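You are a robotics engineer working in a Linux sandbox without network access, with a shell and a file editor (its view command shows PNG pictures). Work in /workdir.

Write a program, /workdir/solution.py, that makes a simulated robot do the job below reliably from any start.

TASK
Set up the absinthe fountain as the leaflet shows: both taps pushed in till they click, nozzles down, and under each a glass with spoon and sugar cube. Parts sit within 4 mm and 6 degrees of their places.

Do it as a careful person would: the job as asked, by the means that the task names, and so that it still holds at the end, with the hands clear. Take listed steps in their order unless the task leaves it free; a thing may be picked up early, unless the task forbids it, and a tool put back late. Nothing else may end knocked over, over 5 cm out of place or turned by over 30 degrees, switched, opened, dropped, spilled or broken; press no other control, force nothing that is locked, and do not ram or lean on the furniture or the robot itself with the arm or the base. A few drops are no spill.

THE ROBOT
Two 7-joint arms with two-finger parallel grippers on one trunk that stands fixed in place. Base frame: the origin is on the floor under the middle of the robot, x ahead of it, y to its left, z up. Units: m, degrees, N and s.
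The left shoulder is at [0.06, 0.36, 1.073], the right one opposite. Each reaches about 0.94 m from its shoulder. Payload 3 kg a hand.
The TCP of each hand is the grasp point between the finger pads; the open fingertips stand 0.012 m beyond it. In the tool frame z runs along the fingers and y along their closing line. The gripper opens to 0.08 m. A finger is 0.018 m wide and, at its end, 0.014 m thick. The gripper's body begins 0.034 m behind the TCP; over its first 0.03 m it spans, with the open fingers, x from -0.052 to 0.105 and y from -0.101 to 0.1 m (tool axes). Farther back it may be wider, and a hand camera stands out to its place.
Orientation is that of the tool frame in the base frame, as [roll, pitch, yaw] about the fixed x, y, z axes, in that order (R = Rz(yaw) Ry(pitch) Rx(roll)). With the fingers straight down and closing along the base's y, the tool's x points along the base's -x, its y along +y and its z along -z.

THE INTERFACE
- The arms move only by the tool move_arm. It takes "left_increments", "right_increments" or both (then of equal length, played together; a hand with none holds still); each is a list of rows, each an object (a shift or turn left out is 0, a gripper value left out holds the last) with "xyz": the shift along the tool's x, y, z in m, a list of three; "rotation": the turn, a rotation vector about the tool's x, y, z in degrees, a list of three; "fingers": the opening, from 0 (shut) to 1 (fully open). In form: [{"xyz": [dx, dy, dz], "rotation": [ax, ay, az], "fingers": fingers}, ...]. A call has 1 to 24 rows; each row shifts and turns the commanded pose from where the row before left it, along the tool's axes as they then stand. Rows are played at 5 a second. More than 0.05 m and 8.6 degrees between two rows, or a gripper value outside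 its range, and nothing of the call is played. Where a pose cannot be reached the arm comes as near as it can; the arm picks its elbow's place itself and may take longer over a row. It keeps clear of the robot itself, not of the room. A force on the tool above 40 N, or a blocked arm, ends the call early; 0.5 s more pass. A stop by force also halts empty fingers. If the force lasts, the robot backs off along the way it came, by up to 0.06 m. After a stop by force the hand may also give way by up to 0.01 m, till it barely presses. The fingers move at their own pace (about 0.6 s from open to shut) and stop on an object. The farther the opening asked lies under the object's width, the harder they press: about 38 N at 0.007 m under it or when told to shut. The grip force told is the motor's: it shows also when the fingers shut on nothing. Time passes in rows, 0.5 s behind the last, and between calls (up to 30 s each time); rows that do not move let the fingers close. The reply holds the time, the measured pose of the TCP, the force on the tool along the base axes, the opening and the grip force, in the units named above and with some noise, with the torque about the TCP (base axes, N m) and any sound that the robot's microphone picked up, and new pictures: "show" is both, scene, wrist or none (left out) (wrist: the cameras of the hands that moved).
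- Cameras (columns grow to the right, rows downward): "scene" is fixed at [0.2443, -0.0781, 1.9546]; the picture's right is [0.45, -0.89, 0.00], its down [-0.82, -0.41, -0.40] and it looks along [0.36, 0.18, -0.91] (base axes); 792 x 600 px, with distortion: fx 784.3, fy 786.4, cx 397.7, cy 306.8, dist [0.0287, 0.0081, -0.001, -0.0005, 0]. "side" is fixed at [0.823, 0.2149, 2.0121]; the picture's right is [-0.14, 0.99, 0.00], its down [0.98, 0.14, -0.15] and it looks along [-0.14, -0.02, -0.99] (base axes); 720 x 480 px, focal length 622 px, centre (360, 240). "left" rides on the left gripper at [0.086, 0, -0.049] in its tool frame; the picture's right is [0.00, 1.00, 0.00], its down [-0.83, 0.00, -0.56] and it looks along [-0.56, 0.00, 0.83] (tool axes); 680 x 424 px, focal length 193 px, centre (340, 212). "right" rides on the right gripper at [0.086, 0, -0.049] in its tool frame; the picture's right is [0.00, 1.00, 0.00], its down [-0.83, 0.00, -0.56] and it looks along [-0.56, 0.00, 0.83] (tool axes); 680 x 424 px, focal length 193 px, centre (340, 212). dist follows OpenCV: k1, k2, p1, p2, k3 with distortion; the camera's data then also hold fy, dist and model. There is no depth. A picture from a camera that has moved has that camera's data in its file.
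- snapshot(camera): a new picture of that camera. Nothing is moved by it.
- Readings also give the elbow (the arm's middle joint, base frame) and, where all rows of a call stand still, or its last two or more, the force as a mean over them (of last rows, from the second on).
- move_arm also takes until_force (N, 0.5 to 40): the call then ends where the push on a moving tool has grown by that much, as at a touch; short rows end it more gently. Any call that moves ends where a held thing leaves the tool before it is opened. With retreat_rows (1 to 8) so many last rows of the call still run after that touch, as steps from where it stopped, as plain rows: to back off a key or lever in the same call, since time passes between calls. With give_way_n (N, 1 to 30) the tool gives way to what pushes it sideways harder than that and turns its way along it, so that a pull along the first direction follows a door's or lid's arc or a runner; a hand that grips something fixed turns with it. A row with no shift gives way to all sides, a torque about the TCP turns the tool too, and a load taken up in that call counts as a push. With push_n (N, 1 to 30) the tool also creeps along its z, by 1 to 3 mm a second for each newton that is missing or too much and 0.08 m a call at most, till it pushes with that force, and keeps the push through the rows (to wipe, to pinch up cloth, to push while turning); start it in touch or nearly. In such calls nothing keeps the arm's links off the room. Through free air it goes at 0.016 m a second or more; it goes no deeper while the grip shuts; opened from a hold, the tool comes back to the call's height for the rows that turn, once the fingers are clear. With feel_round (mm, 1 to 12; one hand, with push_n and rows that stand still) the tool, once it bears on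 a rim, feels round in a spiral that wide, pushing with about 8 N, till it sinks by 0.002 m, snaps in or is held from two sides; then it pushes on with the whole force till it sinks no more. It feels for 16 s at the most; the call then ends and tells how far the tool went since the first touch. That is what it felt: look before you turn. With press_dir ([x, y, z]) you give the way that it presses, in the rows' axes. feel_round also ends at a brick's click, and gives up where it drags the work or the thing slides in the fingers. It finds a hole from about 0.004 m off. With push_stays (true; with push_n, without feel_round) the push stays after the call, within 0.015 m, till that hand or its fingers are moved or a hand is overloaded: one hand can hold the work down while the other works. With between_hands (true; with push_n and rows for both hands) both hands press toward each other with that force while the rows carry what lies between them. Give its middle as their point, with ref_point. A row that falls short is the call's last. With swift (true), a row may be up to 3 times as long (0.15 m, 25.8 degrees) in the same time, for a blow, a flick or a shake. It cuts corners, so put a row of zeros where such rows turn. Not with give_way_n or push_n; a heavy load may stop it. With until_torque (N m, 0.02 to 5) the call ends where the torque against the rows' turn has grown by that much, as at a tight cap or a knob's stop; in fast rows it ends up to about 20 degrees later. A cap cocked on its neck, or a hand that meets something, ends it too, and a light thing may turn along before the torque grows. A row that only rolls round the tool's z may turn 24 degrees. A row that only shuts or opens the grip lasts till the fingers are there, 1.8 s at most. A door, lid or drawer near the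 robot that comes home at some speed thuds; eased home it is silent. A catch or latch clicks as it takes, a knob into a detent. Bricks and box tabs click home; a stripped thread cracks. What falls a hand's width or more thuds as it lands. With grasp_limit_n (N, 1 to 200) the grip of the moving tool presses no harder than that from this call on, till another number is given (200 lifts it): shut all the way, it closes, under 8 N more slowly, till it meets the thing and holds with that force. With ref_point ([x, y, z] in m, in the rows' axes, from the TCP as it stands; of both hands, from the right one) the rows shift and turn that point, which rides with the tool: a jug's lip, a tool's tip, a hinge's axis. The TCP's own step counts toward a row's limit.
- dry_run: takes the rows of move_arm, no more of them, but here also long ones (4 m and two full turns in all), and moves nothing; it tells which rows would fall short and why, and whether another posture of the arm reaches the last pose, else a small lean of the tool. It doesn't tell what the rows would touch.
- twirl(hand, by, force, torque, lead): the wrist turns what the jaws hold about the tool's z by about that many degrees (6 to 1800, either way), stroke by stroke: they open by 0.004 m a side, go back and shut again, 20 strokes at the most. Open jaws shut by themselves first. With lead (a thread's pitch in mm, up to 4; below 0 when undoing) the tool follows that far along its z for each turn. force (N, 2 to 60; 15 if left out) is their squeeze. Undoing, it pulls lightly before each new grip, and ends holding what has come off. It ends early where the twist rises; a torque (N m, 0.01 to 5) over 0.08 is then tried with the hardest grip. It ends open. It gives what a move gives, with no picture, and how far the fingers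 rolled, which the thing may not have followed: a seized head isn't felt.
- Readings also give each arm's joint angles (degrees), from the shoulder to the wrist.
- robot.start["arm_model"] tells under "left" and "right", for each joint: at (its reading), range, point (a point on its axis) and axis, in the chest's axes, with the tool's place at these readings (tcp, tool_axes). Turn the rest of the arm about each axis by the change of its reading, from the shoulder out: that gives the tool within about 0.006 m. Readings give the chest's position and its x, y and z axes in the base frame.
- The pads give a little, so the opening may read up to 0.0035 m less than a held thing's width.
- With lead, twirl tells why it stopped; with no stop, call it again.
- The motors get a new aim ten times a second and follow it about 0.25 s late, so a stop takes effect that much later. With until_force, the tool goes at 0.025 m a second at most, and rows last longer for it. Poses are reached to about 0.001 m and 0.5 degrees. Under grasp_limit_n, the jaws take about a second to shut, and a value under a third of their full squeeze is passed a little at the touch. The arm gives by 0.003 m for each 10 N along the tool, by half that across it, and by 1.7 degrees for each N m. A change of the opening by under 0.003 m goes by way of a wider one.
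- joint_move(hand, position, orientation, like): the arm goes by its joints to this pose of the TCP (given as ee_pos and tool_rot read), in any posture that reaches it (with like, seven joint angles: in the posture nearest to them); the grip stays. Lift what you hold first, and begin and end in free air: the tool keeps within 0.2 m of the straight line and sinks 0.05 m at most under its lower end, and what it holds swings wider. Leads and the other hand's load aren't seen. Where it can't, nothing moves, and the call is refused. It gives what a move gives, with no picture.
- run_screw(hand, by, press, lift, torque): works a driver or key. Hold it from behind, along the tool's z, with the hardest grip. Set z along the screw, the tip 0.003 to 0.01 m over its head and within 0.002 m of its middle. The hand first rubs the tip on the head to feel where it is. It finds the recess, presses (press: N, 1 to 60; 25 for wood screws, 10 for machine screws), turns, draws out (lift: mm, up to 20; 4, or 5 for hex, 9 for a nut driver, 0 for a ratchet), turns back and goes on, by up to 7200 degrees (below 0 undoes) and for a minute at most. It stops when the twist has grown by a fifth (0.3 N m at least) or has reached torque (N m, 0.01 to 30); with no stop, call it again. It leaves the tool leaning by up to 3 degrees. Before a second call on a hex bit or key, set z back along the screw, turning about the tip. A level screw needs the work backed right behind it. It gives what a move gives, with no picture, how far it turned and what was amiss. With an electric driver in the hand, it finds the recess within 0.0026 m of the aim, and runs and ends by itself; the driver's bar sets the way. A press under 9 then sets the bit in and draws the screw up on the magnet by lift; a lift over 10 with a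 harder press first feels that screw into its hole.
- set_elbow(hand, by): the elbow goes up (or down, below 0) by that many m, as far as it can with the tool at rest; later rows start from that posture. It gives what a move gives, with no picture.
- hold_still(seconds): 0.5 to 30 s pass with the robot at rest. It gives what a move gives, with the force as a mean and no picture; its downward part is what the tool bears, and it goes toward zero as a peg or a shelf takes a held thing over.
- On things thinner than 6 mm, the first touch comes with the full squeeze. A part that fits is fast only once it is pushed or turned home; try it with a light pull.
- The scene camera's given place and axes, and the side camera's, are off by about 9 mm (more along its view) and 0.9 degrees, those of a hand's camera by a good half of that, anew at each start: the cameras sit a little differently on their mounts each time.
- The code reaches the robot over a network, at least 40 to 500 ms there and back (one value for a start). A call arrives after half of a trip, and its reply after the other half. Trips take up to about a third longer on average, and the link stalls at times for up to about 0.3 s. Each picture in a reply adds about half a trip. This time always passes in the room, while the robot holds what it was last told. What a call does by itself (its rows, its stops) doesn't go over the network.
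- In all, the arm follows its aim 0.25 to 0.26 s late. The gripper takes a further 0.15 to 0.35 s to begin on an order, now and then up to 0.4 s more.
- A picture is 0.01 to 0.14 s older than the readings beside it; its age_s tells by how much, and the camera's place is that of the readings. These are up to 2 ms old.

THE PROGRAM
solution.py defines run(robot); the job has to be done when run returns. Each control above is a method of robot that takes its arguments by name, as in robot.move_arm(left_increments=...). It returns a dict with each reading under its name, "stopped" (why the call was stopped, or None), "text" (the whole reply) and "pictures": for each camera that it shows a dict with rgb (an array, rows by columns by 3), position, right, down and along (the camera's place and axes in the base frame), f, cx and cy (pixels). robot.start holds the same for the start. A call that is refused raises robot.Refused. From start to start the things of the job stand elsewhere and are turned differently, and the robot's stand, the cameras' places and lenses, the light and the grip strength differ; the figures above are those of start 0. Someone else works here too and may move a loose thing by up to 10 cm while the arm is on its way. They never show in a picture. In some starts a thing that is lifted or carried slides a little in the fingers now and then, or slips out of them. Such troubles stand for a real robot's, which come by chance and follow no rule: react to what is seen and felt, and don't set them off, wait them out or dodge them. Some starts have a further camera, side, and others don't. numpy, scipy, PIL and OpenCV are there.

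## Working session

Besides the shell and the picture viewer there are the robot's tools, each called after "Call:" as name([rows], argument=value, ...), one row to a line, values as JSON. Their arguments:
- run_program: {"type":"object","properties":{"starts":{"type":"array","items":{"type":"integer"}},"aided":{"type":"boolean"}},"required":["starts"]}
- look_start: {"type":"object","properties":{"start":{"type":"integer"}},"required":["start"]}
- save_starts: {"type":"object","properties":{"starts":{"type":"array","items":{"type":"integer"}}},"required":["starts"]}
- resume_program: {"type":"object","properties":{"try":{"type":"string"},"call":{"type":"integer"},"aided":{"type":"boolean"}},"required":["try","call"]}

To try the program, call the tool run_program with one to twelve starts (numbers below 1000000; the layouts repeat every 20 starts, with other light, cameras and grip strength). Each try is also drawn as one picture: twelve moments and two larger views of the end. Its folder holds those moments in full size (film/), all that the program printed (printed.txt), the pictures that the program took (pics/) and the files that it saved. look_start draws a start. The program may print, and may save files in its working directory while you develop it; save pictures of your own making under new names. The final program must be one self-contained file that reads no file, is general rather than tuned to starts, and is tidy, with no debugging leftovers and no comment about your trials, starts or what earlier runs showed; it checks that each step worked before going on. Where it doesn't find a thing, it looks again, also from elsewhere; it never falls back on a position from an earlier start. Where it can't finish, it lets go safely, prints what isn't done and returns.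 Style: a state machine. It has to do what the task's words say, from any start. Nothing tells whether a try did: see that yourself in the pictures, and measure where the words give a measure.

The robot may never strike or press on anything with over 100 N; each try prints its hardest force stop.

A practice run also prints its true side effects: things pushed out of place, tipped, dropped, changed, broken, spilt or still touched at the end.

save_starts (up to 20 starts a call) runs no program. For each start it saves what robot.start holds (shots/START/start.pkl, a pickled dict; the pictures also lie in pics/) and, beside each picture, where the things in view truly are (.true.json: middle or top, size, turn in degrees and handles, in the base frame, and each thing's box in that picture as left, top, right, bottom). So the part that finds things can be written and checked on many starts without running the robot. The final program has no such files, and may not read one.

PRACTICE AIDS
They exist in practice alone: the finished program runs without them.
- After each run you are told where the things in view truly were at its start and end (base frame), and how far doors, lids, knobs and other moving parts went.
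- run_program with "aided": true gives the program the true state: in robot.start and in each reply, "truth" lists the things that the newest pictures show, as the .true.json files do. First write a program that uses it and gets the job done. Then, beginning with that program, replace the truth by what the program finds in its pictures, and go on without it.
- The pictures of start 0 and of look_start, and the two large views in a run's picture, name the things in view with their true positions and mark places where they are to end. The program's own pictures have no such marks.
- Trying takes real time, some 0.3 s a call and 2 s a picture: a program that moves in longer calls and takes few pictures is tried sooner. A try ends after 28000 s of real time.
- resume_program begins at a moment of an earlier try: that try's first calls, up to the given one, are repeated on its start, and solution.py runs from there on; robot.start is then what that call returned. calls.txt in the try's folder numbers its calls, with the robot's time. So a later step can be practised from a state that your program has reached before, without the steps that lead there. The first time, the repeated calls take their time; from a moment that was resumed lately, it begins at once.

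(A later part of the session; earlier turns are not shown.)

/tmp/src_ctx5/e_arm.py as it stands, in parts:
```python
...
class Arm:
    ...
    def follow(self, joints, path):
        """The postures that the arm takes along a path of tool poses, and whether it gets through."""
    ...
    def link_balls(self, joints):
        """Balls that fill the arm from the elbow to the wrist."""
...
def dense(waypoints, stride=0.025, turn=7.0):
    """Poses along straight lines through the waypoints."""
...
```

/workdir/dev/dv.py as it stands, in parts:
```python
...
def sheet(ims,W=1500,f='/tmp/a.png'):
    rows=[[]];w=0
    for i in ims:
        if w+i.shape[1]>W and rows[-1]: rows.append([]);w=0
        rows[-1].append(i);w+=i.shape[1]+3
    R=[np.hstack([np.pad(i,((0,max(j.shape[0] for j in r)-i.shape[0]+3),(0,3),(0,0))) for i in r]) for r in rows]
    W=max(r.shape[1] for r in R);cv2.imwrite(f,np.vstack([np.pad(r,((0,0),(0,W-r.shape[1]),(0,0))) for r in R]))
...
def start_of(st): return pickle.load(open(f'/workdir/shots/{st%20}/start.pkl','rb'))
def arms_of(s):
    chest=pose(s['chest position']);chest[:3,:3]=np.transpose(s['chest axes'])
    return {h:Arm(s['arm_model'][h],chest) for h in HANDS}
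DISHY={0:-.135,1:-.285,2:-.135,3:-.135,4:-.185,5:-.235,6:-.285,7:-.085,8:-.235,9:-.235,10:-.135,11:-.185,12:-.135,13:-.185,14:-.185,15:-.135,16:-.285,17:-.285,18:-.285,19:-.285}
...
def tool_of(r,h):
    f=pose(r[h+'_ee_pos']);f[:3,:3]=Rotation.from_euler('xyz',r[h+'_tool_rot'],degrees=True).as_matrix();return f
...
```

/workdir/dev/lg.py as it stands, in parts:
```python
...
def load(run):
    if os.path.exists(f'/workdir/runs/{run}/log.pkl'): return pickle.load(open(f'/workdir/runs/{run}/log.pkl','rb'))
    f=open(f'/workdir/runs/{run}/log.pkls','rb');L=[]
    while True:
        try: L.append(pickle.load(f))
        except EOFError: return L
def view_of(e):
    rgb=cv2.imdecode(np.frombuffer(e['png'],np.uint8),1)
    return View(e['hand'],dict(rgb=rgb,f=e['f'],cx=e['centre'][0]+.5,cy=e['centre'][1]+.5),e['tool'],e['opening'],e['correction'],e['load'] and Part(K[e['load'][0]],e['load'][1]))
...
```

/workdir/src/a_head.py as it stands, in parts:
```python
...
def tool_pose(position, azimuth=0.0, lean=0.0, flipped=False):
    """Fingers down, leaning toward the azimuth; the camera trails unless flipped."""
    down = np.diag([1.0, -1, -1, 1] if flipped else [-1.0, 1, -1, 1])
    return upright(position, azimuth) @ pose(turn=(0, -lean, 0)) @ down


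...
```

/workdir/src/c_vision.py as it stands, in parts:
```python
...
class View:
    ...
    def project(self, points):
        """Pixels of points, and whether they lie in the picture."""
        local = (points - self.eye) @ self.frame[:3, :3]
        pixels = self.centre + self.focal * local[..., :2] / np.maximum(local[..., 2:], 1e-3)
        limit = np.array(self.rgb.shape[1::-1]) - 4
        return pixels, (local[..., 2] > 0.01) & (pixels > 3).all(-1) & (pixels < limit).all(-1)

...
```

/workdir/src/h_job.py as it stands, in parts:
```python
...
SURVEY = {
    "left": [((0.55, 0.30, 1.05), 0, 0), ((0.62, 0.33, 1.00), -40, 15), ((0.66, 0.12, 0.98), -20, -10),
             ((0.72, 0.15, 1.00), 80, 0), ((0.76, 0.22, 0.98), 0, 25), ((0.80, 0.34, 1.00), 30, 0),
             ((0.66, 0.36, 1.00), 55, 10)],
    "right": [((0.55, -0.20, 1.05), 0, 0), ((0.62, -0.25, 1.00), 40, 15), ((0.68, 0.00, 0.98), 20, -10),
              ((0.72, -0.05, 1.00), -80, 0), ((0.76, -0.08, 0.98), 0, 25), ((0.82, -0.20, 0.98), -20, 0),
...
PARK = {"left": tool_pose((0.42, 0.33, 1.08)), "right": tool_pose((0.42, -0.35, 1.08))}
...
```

Call:
run_program(starts=[11,15,17,18,19,20], aided=true)

```text
start 11: the program ran to its end; ended at 585 s after 313 calls; force stops 0; side effects: none; picture: runs/027_start11/film.png
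truly, at the start (base frame, m): fountain base middle [0.789, 0.187, 0.76], turned -76.0 degrees; fountain stem middle [0.59, 0.552, 0.812], turned -137.0 degrees; fountain globe middle [0.83, 0.458, 0.807], turned 98.0 degrees; ice basket middle [0.691, 0.47, 0.778], turned -16.0 degrees; fountain lid middle [0.721, 0.563, 0.761], turned -1.0 degrees; absinthe glass middle [0.791, -0.058, 0.789], turned -146.0 degrees; absinthe spoon middle [0.601, 0.089, 0.758], turned 154.0 degrees; sugar cube middle [0.826, -0.139, 0.748], turned -38.0 degrees; absinthe glass middle [0.789, -0.233, 0.789], turned -89.0 degrees; absinthe spoon middle [0.572, 0.029, 0.758], turned 154.0 degrees; sugar cube middle [0.632, -0.081, 0.748], turned -88.0 degrees; fountain tap middle [0.621, 0.304, 0.776], turned -86.0 degrees; fountain tap middle [0.628, 0.204, 0.776], turned -86.0 degrees; spoon rest middle [0.596, 0.054, 0.748], turned -116.0 degrees; sugar dish middle [0.66, -0.185, 0.744], turned 0.0 degrees; tap block middle [0.624, 0.254, 0.753], turned -86.0 degrees
truly, at the end (base frame, m): fountain base middle [0.789, 0.187, 0.76], turned -76.0 degrees; fountain stem middle [0.59, 0.552, 0.812], turned -137.0 degrees; fountain globe middle [0.83, 0.458, 0.807], turned 98.0 degrees; ice basket middle [0.774, -0.115, 0.767], turned -32.0 degrees; fountain lid middle [0.721, 0.563, 0.761], turned -1.0 degrees; absinthe glass middle [0.791, -0.058, 0.789], turned -146.0 degrees; absinthe spoon middle [0.601, 0.089, 0.758], turned 154.0 degrees; sugar cube middle [0.826, -0.139, 0.748], turned -38.0 degrees; absinthe glass middle [0.789, -0.233, 0.789], turned -89.0 degrees; absinthe spoon middle [0.622, 0.005, 0.757], turned 154.0 degrees; sugar cube middle [0.632, -0.082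, 0.748], turned -90.0 degrees; fountain tap middle [0.661, 0.448, 0.749], turned -95.0 degrees; fountain tap middle [0.747, 0.42, 0.749], turned -107.0 degrees; tap block middle [0.624, 0.255, 0.753], turned -86.0 degrees; back bar lamp switch rocker middle [0.57, 0.685, 1.193], turned to 7.0 degrees (shut -7.0, open 7.0); sugar dish middle [0.66, -0.185, 0.744], turned 0.0 degrees
truly, parts that move: back bar lamp switch rocker turns from -7 (shut) to 7 (open) degrees: 7 at the start, 7 to 7 on the way, 7 at the end
Setback in GRIP: the spoon is not in the fingers.
Setback in GRIP: the spoon is not in the fingers.
Setback in GRIP: the fingers met something on the way to the tap.
Not done: base, stem, globe, basket, lid, left glass, right glass, left spoon, right spoon, left cube, right cube, left tap, right tap.

start 15: the program ran to its end; ended at 501 s after 242 calls; force stops 0; side effects: none; picture: runs/027_start15/film.png
truly, at the start (base frame, m): fountain base middle [0.81, 0.212, 0.76], turned -90.0 degrees; fountain stem middle [0.589, 0.473, 0.812], turned 11.0 degrees; fountain globe middle [0.73, 0.471, 0.807], turned 21.0 degrees; ice basket middle [0.589, 0.573, 0.778], turned -71.0 degrees; fountain lid middle [0.751, 0.674, 0.761], turned 169.0 degrees; absinthe glass middle [0.779, -0.023, 0.789], turned 2.0 degrees; absinthe spoon middle [0.623, 0.019, 0.758], turned -167.0 degrees; sugar cube middle [0.891, -0.093, 0.748], turned -122.0 degrees; absinthe glass middle [0.833, -0.167, 0.789], turned 150.0 degrees; absinthe spoon middle [0.638, -0.045, 0.758], turned -167.0 degrees; sugar cube middle [0.698, 0.138, 0.748], turned 4.0 degrees; fountain tap middle [0.604, 0.346, 0.776], turned -72.0 degrees; fountain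 tap middle [0.635, 0.251, 0.776], turned -72.0 degrees; spoon rest middle [0.642, -0.01, 0.748], turned -77.0 degrees; sugar dish middle [0.66, -0.135, 0.744], turned 0.0 degrees; tap block middle [0.62, 0.299, 0.753], turned -72.0 degrees
truly, at the end (base frame, m): fountain base middle [0.81, 0.212, 0.76], turned -90.0 degrees; fountain stem middle [0.561, 0.514, 0.812], turned -18.0 degrees; fountain globe middle [0.738, 0.49, 0.807], turned 23.0 degrees; ice basket middle [0.589, 0.573, 0.778], turned -71.0 degrees; fountain lid middle [0.595, 0.416, 0.761], turned -164.0 degrees; absinthe glass middle [0.779, -0.023, 0.789], turned 2.0 degrees; absinthe spoon middle [0.622, 0.022, 0.756], turned -168.0 degrees; sugar cube middle [0.891, -0.093, 0.748], turned -122.0 degrees; absinthe glass middle [0.812, -0.18, 0.789], turned 166.0 degrees; absinthe spoon middle [0.638, -0.068, 0.758], turned -180.0 degrees; sugar cube middle [0.698, 0.138, 0.748], turned 4.0 degrees; fountain tap middle [0.73, 0.374, 0.751], turned -44.0 degrees; fountain tap middle [0.635, 0.251, 0.776], turned -72.0 degrees; tap block middle [0.62, 0.298, 0.753], turned -72.0 degrees
Not done: base, stem, globe, basket, lid, left glass, right glass, left spoon, right spoon, left cube, right cube, left tap, right tap.

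start 17: the program ran to its end; ended at 128 s after 49 calls; force stops 0; side effects: pressed on wall boarding with the arm or base; picture: runs/027_start17/film.png
truly, at the start (base frame, m): fountain base middle [0.799, 0.075, 0.76], turned -93.0 degrees; fountain stem middle [0.92, 0.375, 0.812], turned 116.0 degrees; fountain globe middle [0.628, 0.356, 0.807], turned -161.0 degrees; ice basket middle [0.568, 0.226, 0.778], turned 120.0 degrees; fountain lid middle [0.79, 0.302, 0.761], turned -159.0 degrees; absinthe glass middle [0.853, -0.139, 0.789], turned 26.0 degrees; absinthe spoon middle [0.607, -0.118, 0.758], turned -177.0 degrees; sugar cube middle [0.646, -0.052, 0.748], turned 176.0 degrees; absinthe glass middle [0.875, -0.25, 0.789], turned 78.0 degrees; absinthe spoon middle [0.611, -0.184, 0.758], turned -177.0 degrees; sugar cube middle [0.741, -0.317, 0.752], turned -19.0 degrees; fountain tap middle [0.62, 0.13, 0.776], turned -81.0 degrees; fountain tap middle [0.635, 0.031, 0.776], turned -81.0 degrees; spoon rest middle [0.62, -0.15, 0.748], turned -87.0 degrees; tap block middle [0.628, 0.08, 0.753], turned -81.0 degrees; back bar lamp switch rocker middle [0.57, 0.585, 1.193], turned to 7.0 degrees (shut -7.0, open 7.0)
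truly, at the end (base frame, m): fountain base middle [0.799, 0.075, 0.76], turned -93.0 degrees; fountain stem middle [0.92, 0.375, 0.812], turned 116.0 degrees; fountain globe middle [0.628, 0.356, 0.807], turned -161.0 degrees; ice basket middle [0.568, 0.226, 0.778], turned 120.0 degrees; fountain lid middle [0.79, 0.302, 0.761], turned -159.0 degrees; absinthe glass middle [0.853, -0.139, 0.789], turned 26.0 degrees; absinthe spoon middle [0.607, -0.118, 0.758], turned -177.0 degrees; sugar cube middle [0.646, -0.052, 0.748], turned 176.0 degrees; absinthe glass middle [0.875, -0.25, 0.789], turned 78.0 degrees; absinthe spoon middle [0.611, -0.184, 0.758], turned -177.0 degrees; sugar cube middle [0.741, -0.317, 0.752], turned -19.0 degrees; fountain tap middle [0.62, 0.13, 0.776], turned -81.0 degrees; fountain tap middle [0.635, 0.031, 0.776], turned -81.0 degrees; back bar lamp switch rocker middle [0.57, 0.585, 1.193], turned to 7.0 degrees (shut -7.0, open 7.0); tap block middle [0.628, 0.08, 0.753], turned -81.0 degrees; spoon rest middle [0.62, -0.15, 0.748], turned -87.0 degrees
truly, parts that move: back bar lamp switch rocker turns from -7 (shut) to 7 (open) degrees: 7 at the start, 7 to 7 on the way, 7 at the end
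Not found: cube.
Setback in SURVEY: the left hand did not get through (stopped in row 8 (left hand): the arm was blocked (forearm on something outside); the commanded pose is now the measured one).
Not done: base, stem, globe, basket, lid, left glass, right glass, left spoon, right spoon, left cube, right cube, left tap, right tap.

start 18: the program ran to its end; ended at 117 s after 49 calls; force stops 0; side effects: none; picture: runs/027_start18/film.png
truly, at the start (base frame, m): fountain base middle [0.796, 0.137, 0.76], turned 90.0 degrees; fountain stem middle [0.588, 0.191, 0.812], turned 146.0 degrees; fountain globe middle [0.801, 0.385, 0.807], turned 177.0 degrees; ice basket middle [0.687, 0.338, 0.778], turned -125.0 degrees; fountain lid middle [0.803, 0.506, 0.761], turned 61.0 degrees; absinthe glass middle [0.812, -0.131, 0.789], turned -133.0 degrees; absinthe spoon middle [0.64, -0.127, 0.758], turned -177.0 degrees; sugar cube middle [0.856, -0.221, 0.748], turned 8.0 degrees; absinthe glass middle [0.931, -0.295, 0.789], turned 93.0 degrees; absinthe spoon middle [0.643, -0.193, 0.758], turned -177.0 degrees; sugar cube middle [0.668, -0.361, 0.748], turned 61.0 degrees; fountain tap middle [0.644, 0.085, 0.776], turned -114.0 degrees; fountain tap middle [0.602, -0.006, 0.776], turned -114.0 degrees; sugar dish middle [0.66, -0.285, 0.744], turned 0.0 degrees; spoon rest middle [0.653, -0.16, 0.748], turned -87.0 degrees; tap block middle [0.623, 0.039, 0.753], turned -114.0 degrees
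truly, at the end (base frame, m): fountain base middle [0.796, 0.137, 0.76], turned 90.0 degrees; fountain stem middle [0.588, 0.191, 0.812], turned 146.0 degrees; fountain globe middle [0.801, 0.385, 0.807], turned 177.0 degrees; ice basket middle [0.687, 0.338, 0.778], turned -125.0 degrees; fountain lid middle [0.803, 0.506, 0.761], turned 61.0 degrees; absinthe glass middle [0.812, -0.131, 0.789], turned -133.0 degrees; absinthe spoon middle [0.64, -0.127, 0.758], turned -177.0 degrees; sugar cube middle [0.856, -0.221, 0.748], turned 8.0 degrees; absinthe glass middle [0.931, -0.295, 0.789], turned 93.0 degrees; absinthe spoon middle [0.643, -0.193, 0.758], turned -177.0 degrees; sugar cube middle [0.668, -0.361, 0.748], turned 61.0 degrees; fountain tap middle [0.644, 0.085, 0.776], turned -114.0 degrees; fountain tap middle [0.602, -0.006, 0.776], turned -114.0 degrees; back bar lamp switch rocker middle [0.57, 0.585, 1.193], turned to 7.0 degrees (shut -7.0, open 7.0); sugar dish middle [0.66, -0.285, 0.744], turned 0.0 degrees
truly, parts that move: back bar lamp switch rocker turns from -7 (shut) to 7 (open) degrees: 7 at the start, 7 to 7 on the way, 7 at the end
Not found: glass.
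Setback in SURVEY: the left hand did not get through (stopped in row 8 (left hand): the arm was blocked (forearm on something outside); the commanded pose is now the measured one).
Not done: base, stem, globe, basket, lid, left glass, right glass, left spoon, right spoon, left cube, right cube, left tap, right tap.

start 19: the program ran to its end; ended at 698 s after 338 calls; force stops 0; side effects: fountain glass b broken; picture: runs/027_start19/film.png
truly, at the start (base frame, m): fountain base middle [0.765, 0.113, 0.76], turned -88.0 degrees; fountain stem middle [0.633, 0.356, 0.812], turned -12.0 degrees; fountain globe middle [0.809, 0.364, 0.807], turned -93.0 degrees; ice basket middle [0.667, 0.454, 0.778], turned -113.0 degrees; fountain lid middle [0.761, 0.497, 0.761], turned -59.0 degrees; absinthe glass middle [0.727, -0.377, 0.789], turned 96.0 degrees; absinthe spoon middle [0.67, -0.105, 0.758], turned 174.0 degrees; sugar cube middle [0.794, -0.212, 0.748], turned 134.0 degrees; absinthe glass middle [0.874, -0.159, 0.789], turned 45.0 degrees; absinthe spoon middle [0.664, -0.171, 0.758], turned 174.0 degrees; sugar cube middle [0.666, -0.007, 0.748], turned 135.0 degrees; fountain tap middle [0.574, 0.176, 0.776], turned -65.0 degrees; fountain tap middle [0.615, 0.085, 0.776], turned -65.0 degrees; spoon rest middle [0.678, -0.139, 0.748], turned -96.0 degrees; back bar lamp switch rocker middle [0.57, 0.585, 1.193], turned to 7.0 degrees (shut -7.0, open 7.0); sugar dish middle [0.66, -0.285, 0.744], turned 0.0 degrees
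truly, at the end (base frame, m): fountain base middle [0.765, 0.113, 0.76], turned -88.0 degrees; fountain stem middle [0.633, 0.357, 0.812], turned -12.0 degrees; fountain globe middle [0.84, 0.341, 0.807], turned -54.0 degrees; ice basket middle [0.667, 0.454, 0.778], turned -113.0 degrees; fountain lid middle [0.761, 0.497, 0.761], turned -59.0 degrees; absinthe glass middle [0.727, -0.377, 0.789], turned 96.0 degrees; absinthe spoon middle [0.67, -0.105, 0.758], turned 174.0 degrees; sugar cube middle [0.794, -0.212, 0.748], turned 134.0 degrees; absinthe glass middle [3.95, 5.632, -60.046], turned -120.0 degrees; absinthe spoon middle [0.663, -0.17, 0.758], turned 175.0 degrees; sugar cube middle [0.666, -0.007, 0.748], turned 135.0 degrees; fountain tap middle [0.574, 0.176, 0.776], turned -66.0 degrees; fountain tap middle [0.666, 0.307, 0.749], turned -55.0 degrees; back bar lamp switch rocker middle [0.57, 0.585, 1.193], turned to 7.0 degrees (shut -7.0, open 7.0); sugar dish middle [0.66, -0.285, 0.744], turned 0.0 degrees; tap block middle [0.595, 0.13, 0.753], turned -65.0 degrees
truly, parts that move: back bar lamp switch rocker turns from -7 (shut) to 7 (open) degrees: 7 at the start, 7 to 7 on the way, 7 at the end
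Setback in GRIP: the fingers met something on the way to the tap.
The glass was not found again.
Setback in GRIP: the fingers met something on the way to the tap.
Setback in GRIP: the fingers met something on the way to the tap.
Not done: base, stem, globe, basket, lid, left glass, right glass, left spoon, right spoon, left cube, right cube, left tap, right tap.

start 20: the program ran to its end; ended at 903 s after 503 calls; force stops 0; side effects: fountain basket on the floor; picture: runs/027_start20/film.png
truly, at the start (base frame, m): fountain base middle [0.762, 0.231, 0.76], turned -95.0 degrees; fountain stem middle [0.896, 0.593, 0.812], turned 95.0 degrees; fountain globe middle [0.755, 0.482, 0.807], turned -126.0 degrees; ice basket middle [0.625, 0.391, 0.778], turned -50.0 degrees; fountain lid middle [0.735, 0.641, 0.761], turned -140.0 degrees; absinthe glass middle [0.84, -0.005, 0.789], turned 127.0 degrees; absinthe spoon middle [0.592, -0.004, 0.758], turned -166.0 degrees; sugar cube middle [0.786, -0.123, 0.748], turned -98.0 degrees; absinthe glass middle [0.891, -0.174, 0.789], turned 45.0 degrees; absinthe spoon middle [0.608, -0.068, 0.758], turned -166.0 degrees; sugar cube middle [0.569, -0.207, 0.748], turned -106.0 degrees; fountain tap middle [0.626, 0.228, 0.776], turned -93.0 degrees; fountain tap middle [0.62, 0.128, 0.776], turned -93.0 degrees; tap block middle [0.623, 0.178, 0.753], turned -93.0 degrees; sugar dish middle [0.642, -0.165, 0.744], turned 9.0 degrees; spoon rest middle [0.611, -0.033, 0.748], turned -76.0 degrees
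truly, at the end (base frame, m): fountain base middle [0.762, 0.231, 0.76], turned -95.0 degrees; fountain stem middle [0.896, 0.593, 0.812], turned 95.0 degrees; fountain globe middle [0.755, 0.482, 0.807], turned -126.0 degrees; ice basket middle [0.848, 0.135, 0.027], turned 109.0 degrees; fountain lid middle [0.735, 0.641, 0.761], turned -140.0 degrees; absinthe glass middle [0.84, -0.005, 0.789], turned 127.0 degrees; absinthe spoon middle [0.592, -0.003, 0.758], turned -166.0 degrees; sugar cube middle [0.786, -0.123, 0.748], turned -98.0 degrees; absinthe glass middle [0.891, -0.174, 0.789], turned 45.0 degrees; absinthe spoon middle [0.608, -0.069, 0.758], turned -166.0 degrees; sugar cube middle [0.569, -0.207, 0.748], turned -106.0 degrees; fountain tap middle [0.622, 0.219, 0.776], turned -124.0 degrees; fountain tap middle [0.615, 0.119, 0.776], turned -124.0 degrees; tap block middle [0.622, 0.178, 0.753], turned -94.0 degrees; sugar dish middle [0.642, -0.165, 0.744], turned 9.0 degrees; back bar lamp switch rocker middle [0.57, 0.735, 1.193], turned to 7.0 degrees (shut -7.0, open 7.0)
truly, parts that move: back bar lamp switch rocker turns from -7 (shut) to 7 (open) degrees: 7 at the start, 7 to 7 on the way, 7 at the end
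The basket is not seen where it was put.
The basket was not found again.
Not done: base, stem, globe, basket, lid, left glass, right glass, left spoon, right spoon, left cube, right cube, left tap, right tap.
```

```bash
cd /workdir; export OMP_NUM_THREADS=1 OPENBLAS_NUM_THREADS=1; cat runs/027_start17/trace.txt | cut -c1-200; cat runs/027_start18/trace.txt | cut -c1-200; cat > /tmp/v.py <<'E'
exec(open('/workdir/dev/lg.py').read())
ims=[]
def crop(e,pt,r=70,sc=2.6):
    v=view_of(e);uv,ins=v.project(np.array([pt]));u,w=uv[0].astype(int)
    if not ins[0]: return None
    x0,y0=np.clip(u-r,0,680-2*r),np.clip(w-r,0,424-2*r)
    im=cv2.resize(v.rgb[y0:y0+2*r,x0:x0+2*r,::-1].copy(),None,fx=sc,fy=sc,interpolation=cv2.INTER_CUBIC)
    return (255*(im/255.)**.75).astype(np.uint8)[::-1,::-1].copy()
for run,pt,r in (('027_start17',(0.741, -0.317, 0.752),35),('027_start18',(0.931, -0.295, 0.789),50)):
    L=load(run);print(len(L),pickle.load(open(f'/workdir/runs/{run}/room.pkl','rb')))
    for e in L[7:14]:
        i=crop(e,pt,r,95/r)
        if i is not None: ims.append(i)
sheet(ims,1400)
E
python /tmp/v.py
```

```text
   survey 0
found 15 cpu32 table 0.7400
   survey 32
     stop 49 row 8 (left hand): the arm was blocked (forearm on something [] [-0.3 -0.1  0. ]
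   SETBACK survey the left hand did not get through (stopped in row 8 (left hand): the arm was blocked (forearm on something outside); the commanded pose is now the measured one)
   finish 49
cpu 45.308458098 calls 49 wall 232.54057383537292 MB 411 t 128.1
   survey 0
found 15 cpu29 table 0.7398
   survey 32
     stop 49 row 8 (left hand): the arm was blocked (forearm on something [] [-0.9  0.   0.7]
   SETBACK survey the left hand did not get through (stopped in row 8 (left hand): the arm was blocked (forearm on something outside); the commanded pose is now the measured one)
   finish 49
cpu 44.931275151 calls 49 wall 218.9892020225525 MB 392 t 116.6
21 {'table': 0.7399833299393304, 'front': 0.5114972591400146, 'back': np.float64(0.9448408549020348), 'right': -0.4279974102973938, 'wall': 0.5785096287727356, 'leaflet': array([[ 0.5 , -0.04, -0.87,  1.02],
       [ 0.02,  1.  , -0.03,  0.09],
       [ 0.87,  0.  ,  0.5 ,  0.87],
       [ 0.  ,  0.  ,  0.  ,  1.  ]])}
21 {'table': 0.7397534438617359, 'front': 0.5114972591400146, 'back': np.float64(0.882882382983387), 'right': -0.4294974207878113, 'wall': 0.5785096287727356, 'leaflet': array([[ 0.5 , -0.01, -0.87,  0.96],
       [ 0.01,  1.  , -0.01, -0.01],
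       [ 0.87,  0.  ,  0.5 ,  0.87],
       [ 0.  ,  0.  ,  0.  ,  1.  ]])}
```

View /tmp/a.png

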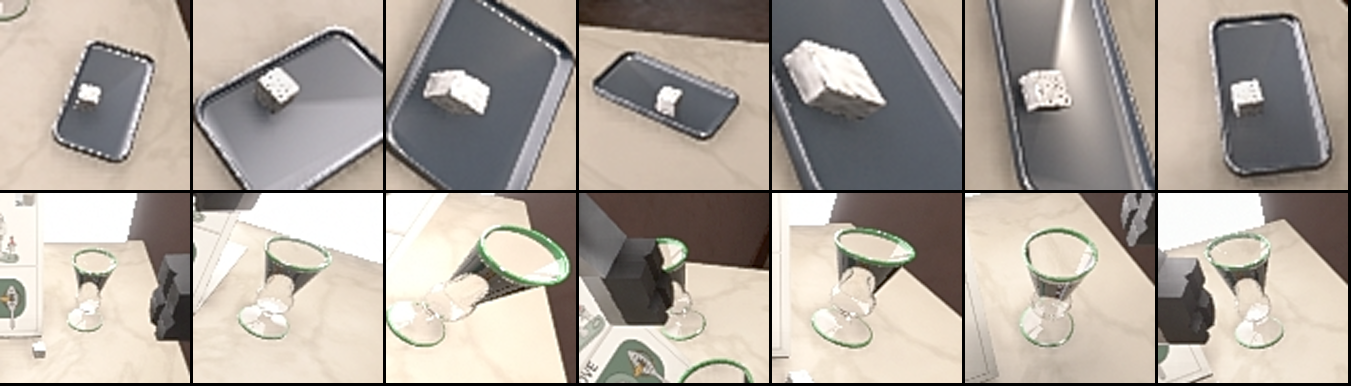

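View /workdir/runs/027_start17/film.png

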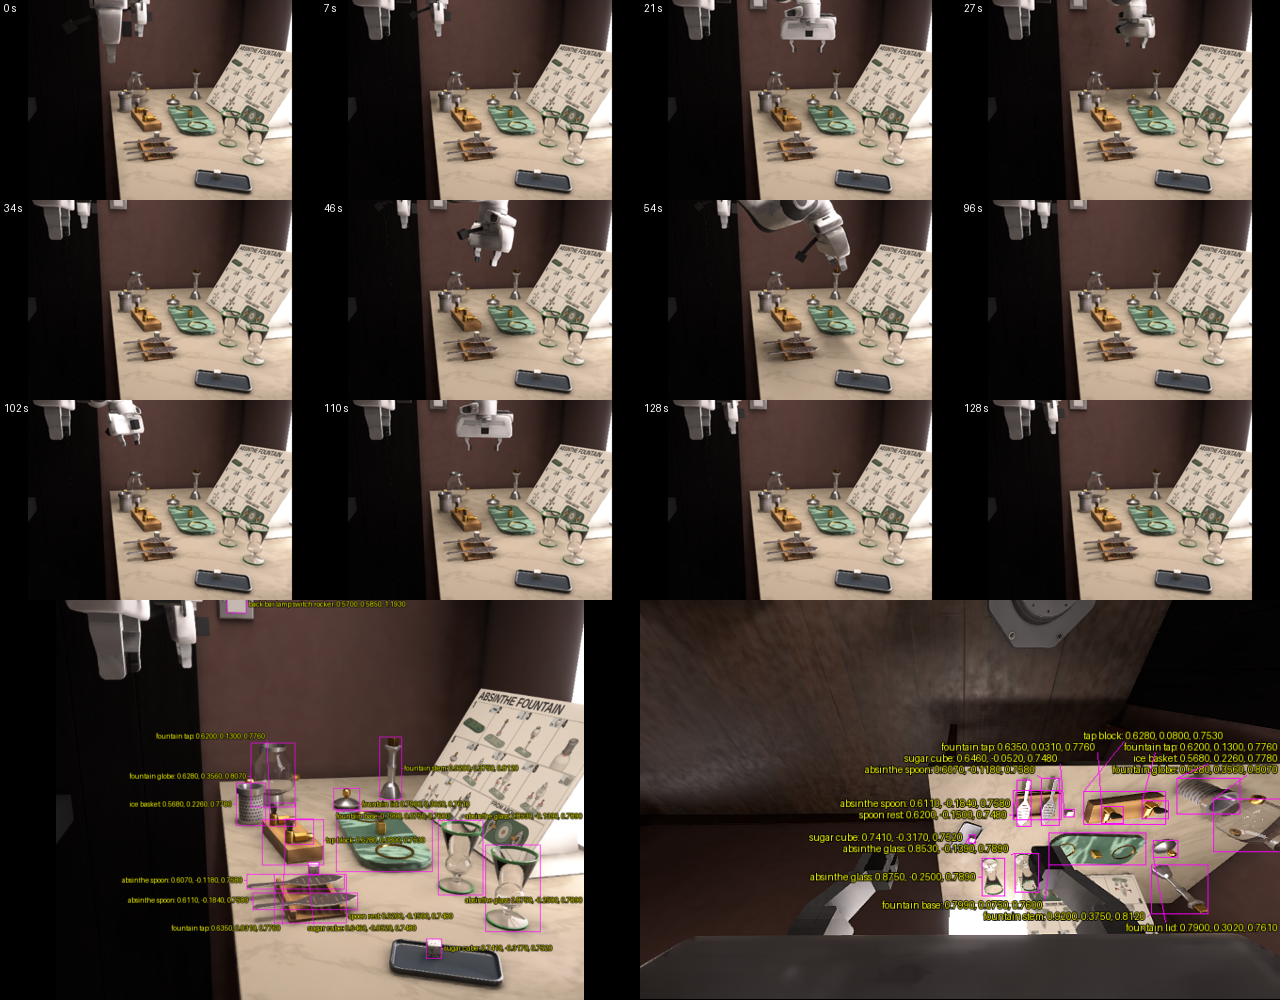

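```bash
cd /workdir; export OMP_NUM_THREADS=1 OPENBLAS_NUM_THREADS=1; cat > /tmp/v.py <<'E'
exec(open('/workdir/dev/dv.py').read())
for st in range(20):
    s=start_of(st);arms=arms_of(s);out=[]
    h='left';arm=arms[h];j=np.array([s[h+'_joint angles']]);t=tool_of(s,h)
    for rnd in range(2 if st==17 else 1):
        shift=np.array([-.02,-.025,.01])*rnd
        ws=[PARK[h]]+[tool_pose(np.array(p)+shift,a,l) for p,a,l in SURVEY[h]]+[PARK[h]]
        for w in ws:
            H,ok=arm.follow(j,dense([t,w],.02,4));j=H[:,-1];t=w
            b=arm.link_balls(H);out.append((b[...,1]+b[...,3]).max())
    print(st,'wall %.3f'%(DISHY[st]+.864),np.round(out,2),np.round(j[0]),np.round(s['left_joint angles']),s['left_ee_pos'],s['right_ee_pos'][1])
E
python /tmp/v.py
```

```text
0 wall 0.729 [0.48 0.47 0.48 0.48 0.41 0.44 0.47 0.47 0.53] [ 16. -35. -10. 150.  -6.  64.  10.] [ -2. -36.   5. 160.   3.  56.   0.] [0.3912, 0.3425, 1.0225] -0.5697
1 wall 0.579 [0.49 0.49 0.48 0.48 0.41 0.44 0.47 0.47 0.54] [ 21. -35. -14. 150.  -9.  65.  13.] [  2.  -4.   1. 120.   0.  64.   3.] [0.5892, 0.3321, 1.0888] -0.1359
2 wall 0.729 [0.5  0.48 0.48 0.48 0.41 0.44 0.47 0.47 0.53] [ 17. -35. -12. 150.  -7.  64.  11.] [ -3. -15.   0. 140.   0.  55.  -3.] [0.5071, 0.3841, 1.0421] -0.0054
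3 wall 0.729 [0.49 0.49 0.48 0.48 0.4  0.44 0.47 0.47 0.54] [ 21. -35. -14. 150.  -9.  65.  13.] [  2. -43.  -1. 157.  -1.  66.   1.] [0.3773, 0.3557, 1.0725] -0.0756
4 wall 0.679 [0.48 0.48 0.48 0.48 0.41 0.44 0.47 0.47 0.53] [ 17. -35. -11. 150.  -7.  64.  11.] [ -1. -23.   4. 155.   2.  47.   1.] [0.4398, 0.3401, 0.9896] -0.0851
5 wall 0.629 [0.5  0.5  0.48 0.48 0.4  0.43 0.46 0.46 0.55] [ 23. -35. -17. 150. -11.  65.  14.] [ 10.  -5.   6. 134.   1.  51.  15.] [0.533, 0.2283, 1.0083] -0.1856
6 wall 0.579 [0.49 0.49 0.48 0.48 0.41 0.44 0.47 0.47 0.54] [ 20. -35. -14. 150.  -9.  65.  12.] [  4. -21.   5. 147.   2.  54.   8.] [0.4673, 0.2921, 1.0326] -0.2544
7 wall 0.779 [0.52 0.47 0.48 0.48 0.41 0.44 0.47 0.47 0.53] [ 16. -34. -10. 150.  -6.  64.  10.] [ -6.  -4.   1. 129.   0.  55.  -5.] [0.5678, 0.4027, 1.0357] -0.0137
8 wall 0.629 [0.49 0.49 0.48 0.48 0.4  0.43 0.47 0.47 0.55] [ 22. -35. -15. 150. -10.  65.  13.] [  6.  -5.   3. 133.   0.  52.   8.] [0.5521, 0.2843, 1.0172] -0.1435
9 wall 0.629 [0.49 0.49 0.48 0.48 0.41 0.44 0.47 0.47 0.54] [ 20. -35. -14. 150.  -9.  65.  12.] [  4. -32.   4. 148.   2.  65.   6.] [0.4273, 0.3054, 1.0866] -0.1913
10 wall 0.729 [0.49 0.49 0.48 0.48 0.41 0.44 0.47 0.47 0.54] [ 20. -35. -14. 150.  -9.  65.  12.] [  5. -19.   7. 145.   3.  54.  10.] [0.4731, 0.2715, 1.0333] -0.0455
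11 wall 0.679 [0.49 0.49 0.48 0.48 0.41 0.44 0.47 0.47 0.54] [ 20. -35. -14. 150.  -9.  65.  12.] [  1. -31.  -1. 147.  -1.  64.   1.] [0.4369, 0.3591, 1.0847] -0.0399
12 wall 0.729 [0.48 0.48 0.48 0.48 0.41 0.44 0.47 0.47 0.53] [ 17. -35. -11. 150.  -7.  64.  11.] [ -1. -22.   4. 151.   2.  50.   2.] [0.4557, 0.3334, 1.0083] -0.0464
13 wall 0.679 [0.49 0.49 0.48 0.48 0.4  0.43 0.46 0.47 0.55] [ 22. -35. -16. 150. -10.  65.  13.] [  8. -18.   6. 152.   3.  46.  12.] [0.4515, 0.2624, 0.9853] -0.0798
14 wall 0.679 [0.48 0.48 0.48 0.48 0.41 0.44 0.47 0.47 0.53] [ 16. -35. -11. 150.  -7.  64.  11.] [ -3. -21.   4. 152.   2.  49.  -0.] [0.4571, 0.3523, 1.0011] -0.0528
15 wall 0.729 [0.49 0.49 0.48 0.48 0.41 0.44 0.47 0.47 0.54] [ 20. -35. -14. 150.  -9.  65.  13.] [  4. -37.   2. 152.   1.  65.   4.] [0.4062, 0.3253, 1.0794] -0.054
16 wall 0.579 [0.49 0.49 0.48 0.48 0.4  0.44 0.47 0.47 0.54] [ 21. -35. -15. 150.  -9.  65.  13.] [  5. -10.   6. 131.   1.  60.  10.] [0.536, 0.2666, 1.0689] -0.2684
17 wall 0.579 [0.49 0.49 0.48 0.48 0.4  0.44 0.47 0.47 0.55 0.55 0.55 0.5  0.48 0.37 0.4  0.43 0.45 0.61] [ 41. -40. -32. 149. -22.  68.  24.] [  5.   6.   4. 114.  -0.  60.  10.] [0.6295, 0.2662, 1.0517] -0.1524
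18 wall 0.579 [0.48 0.48 0.48 0.48 0.41 0.44 0.47 0.47 0.53] [ 18. -35. -12. 150.  -7.  64.  11.] [ -0. -14.   4. 138.   1.  56.   3.] [0.5152, 0.3246, 1.0491] -0.2636
19 wall 0.579 [0.49 0.49 0.48 0.48 0.41 0.44 0.47 0.47 0.54] [ 19. -35. -13. 150.  -8.  65.  12.] [  1.  -3.   1. 130.   0.  54.   2.] [0.5694, 0.3425, 1.0242] -0.1345
```

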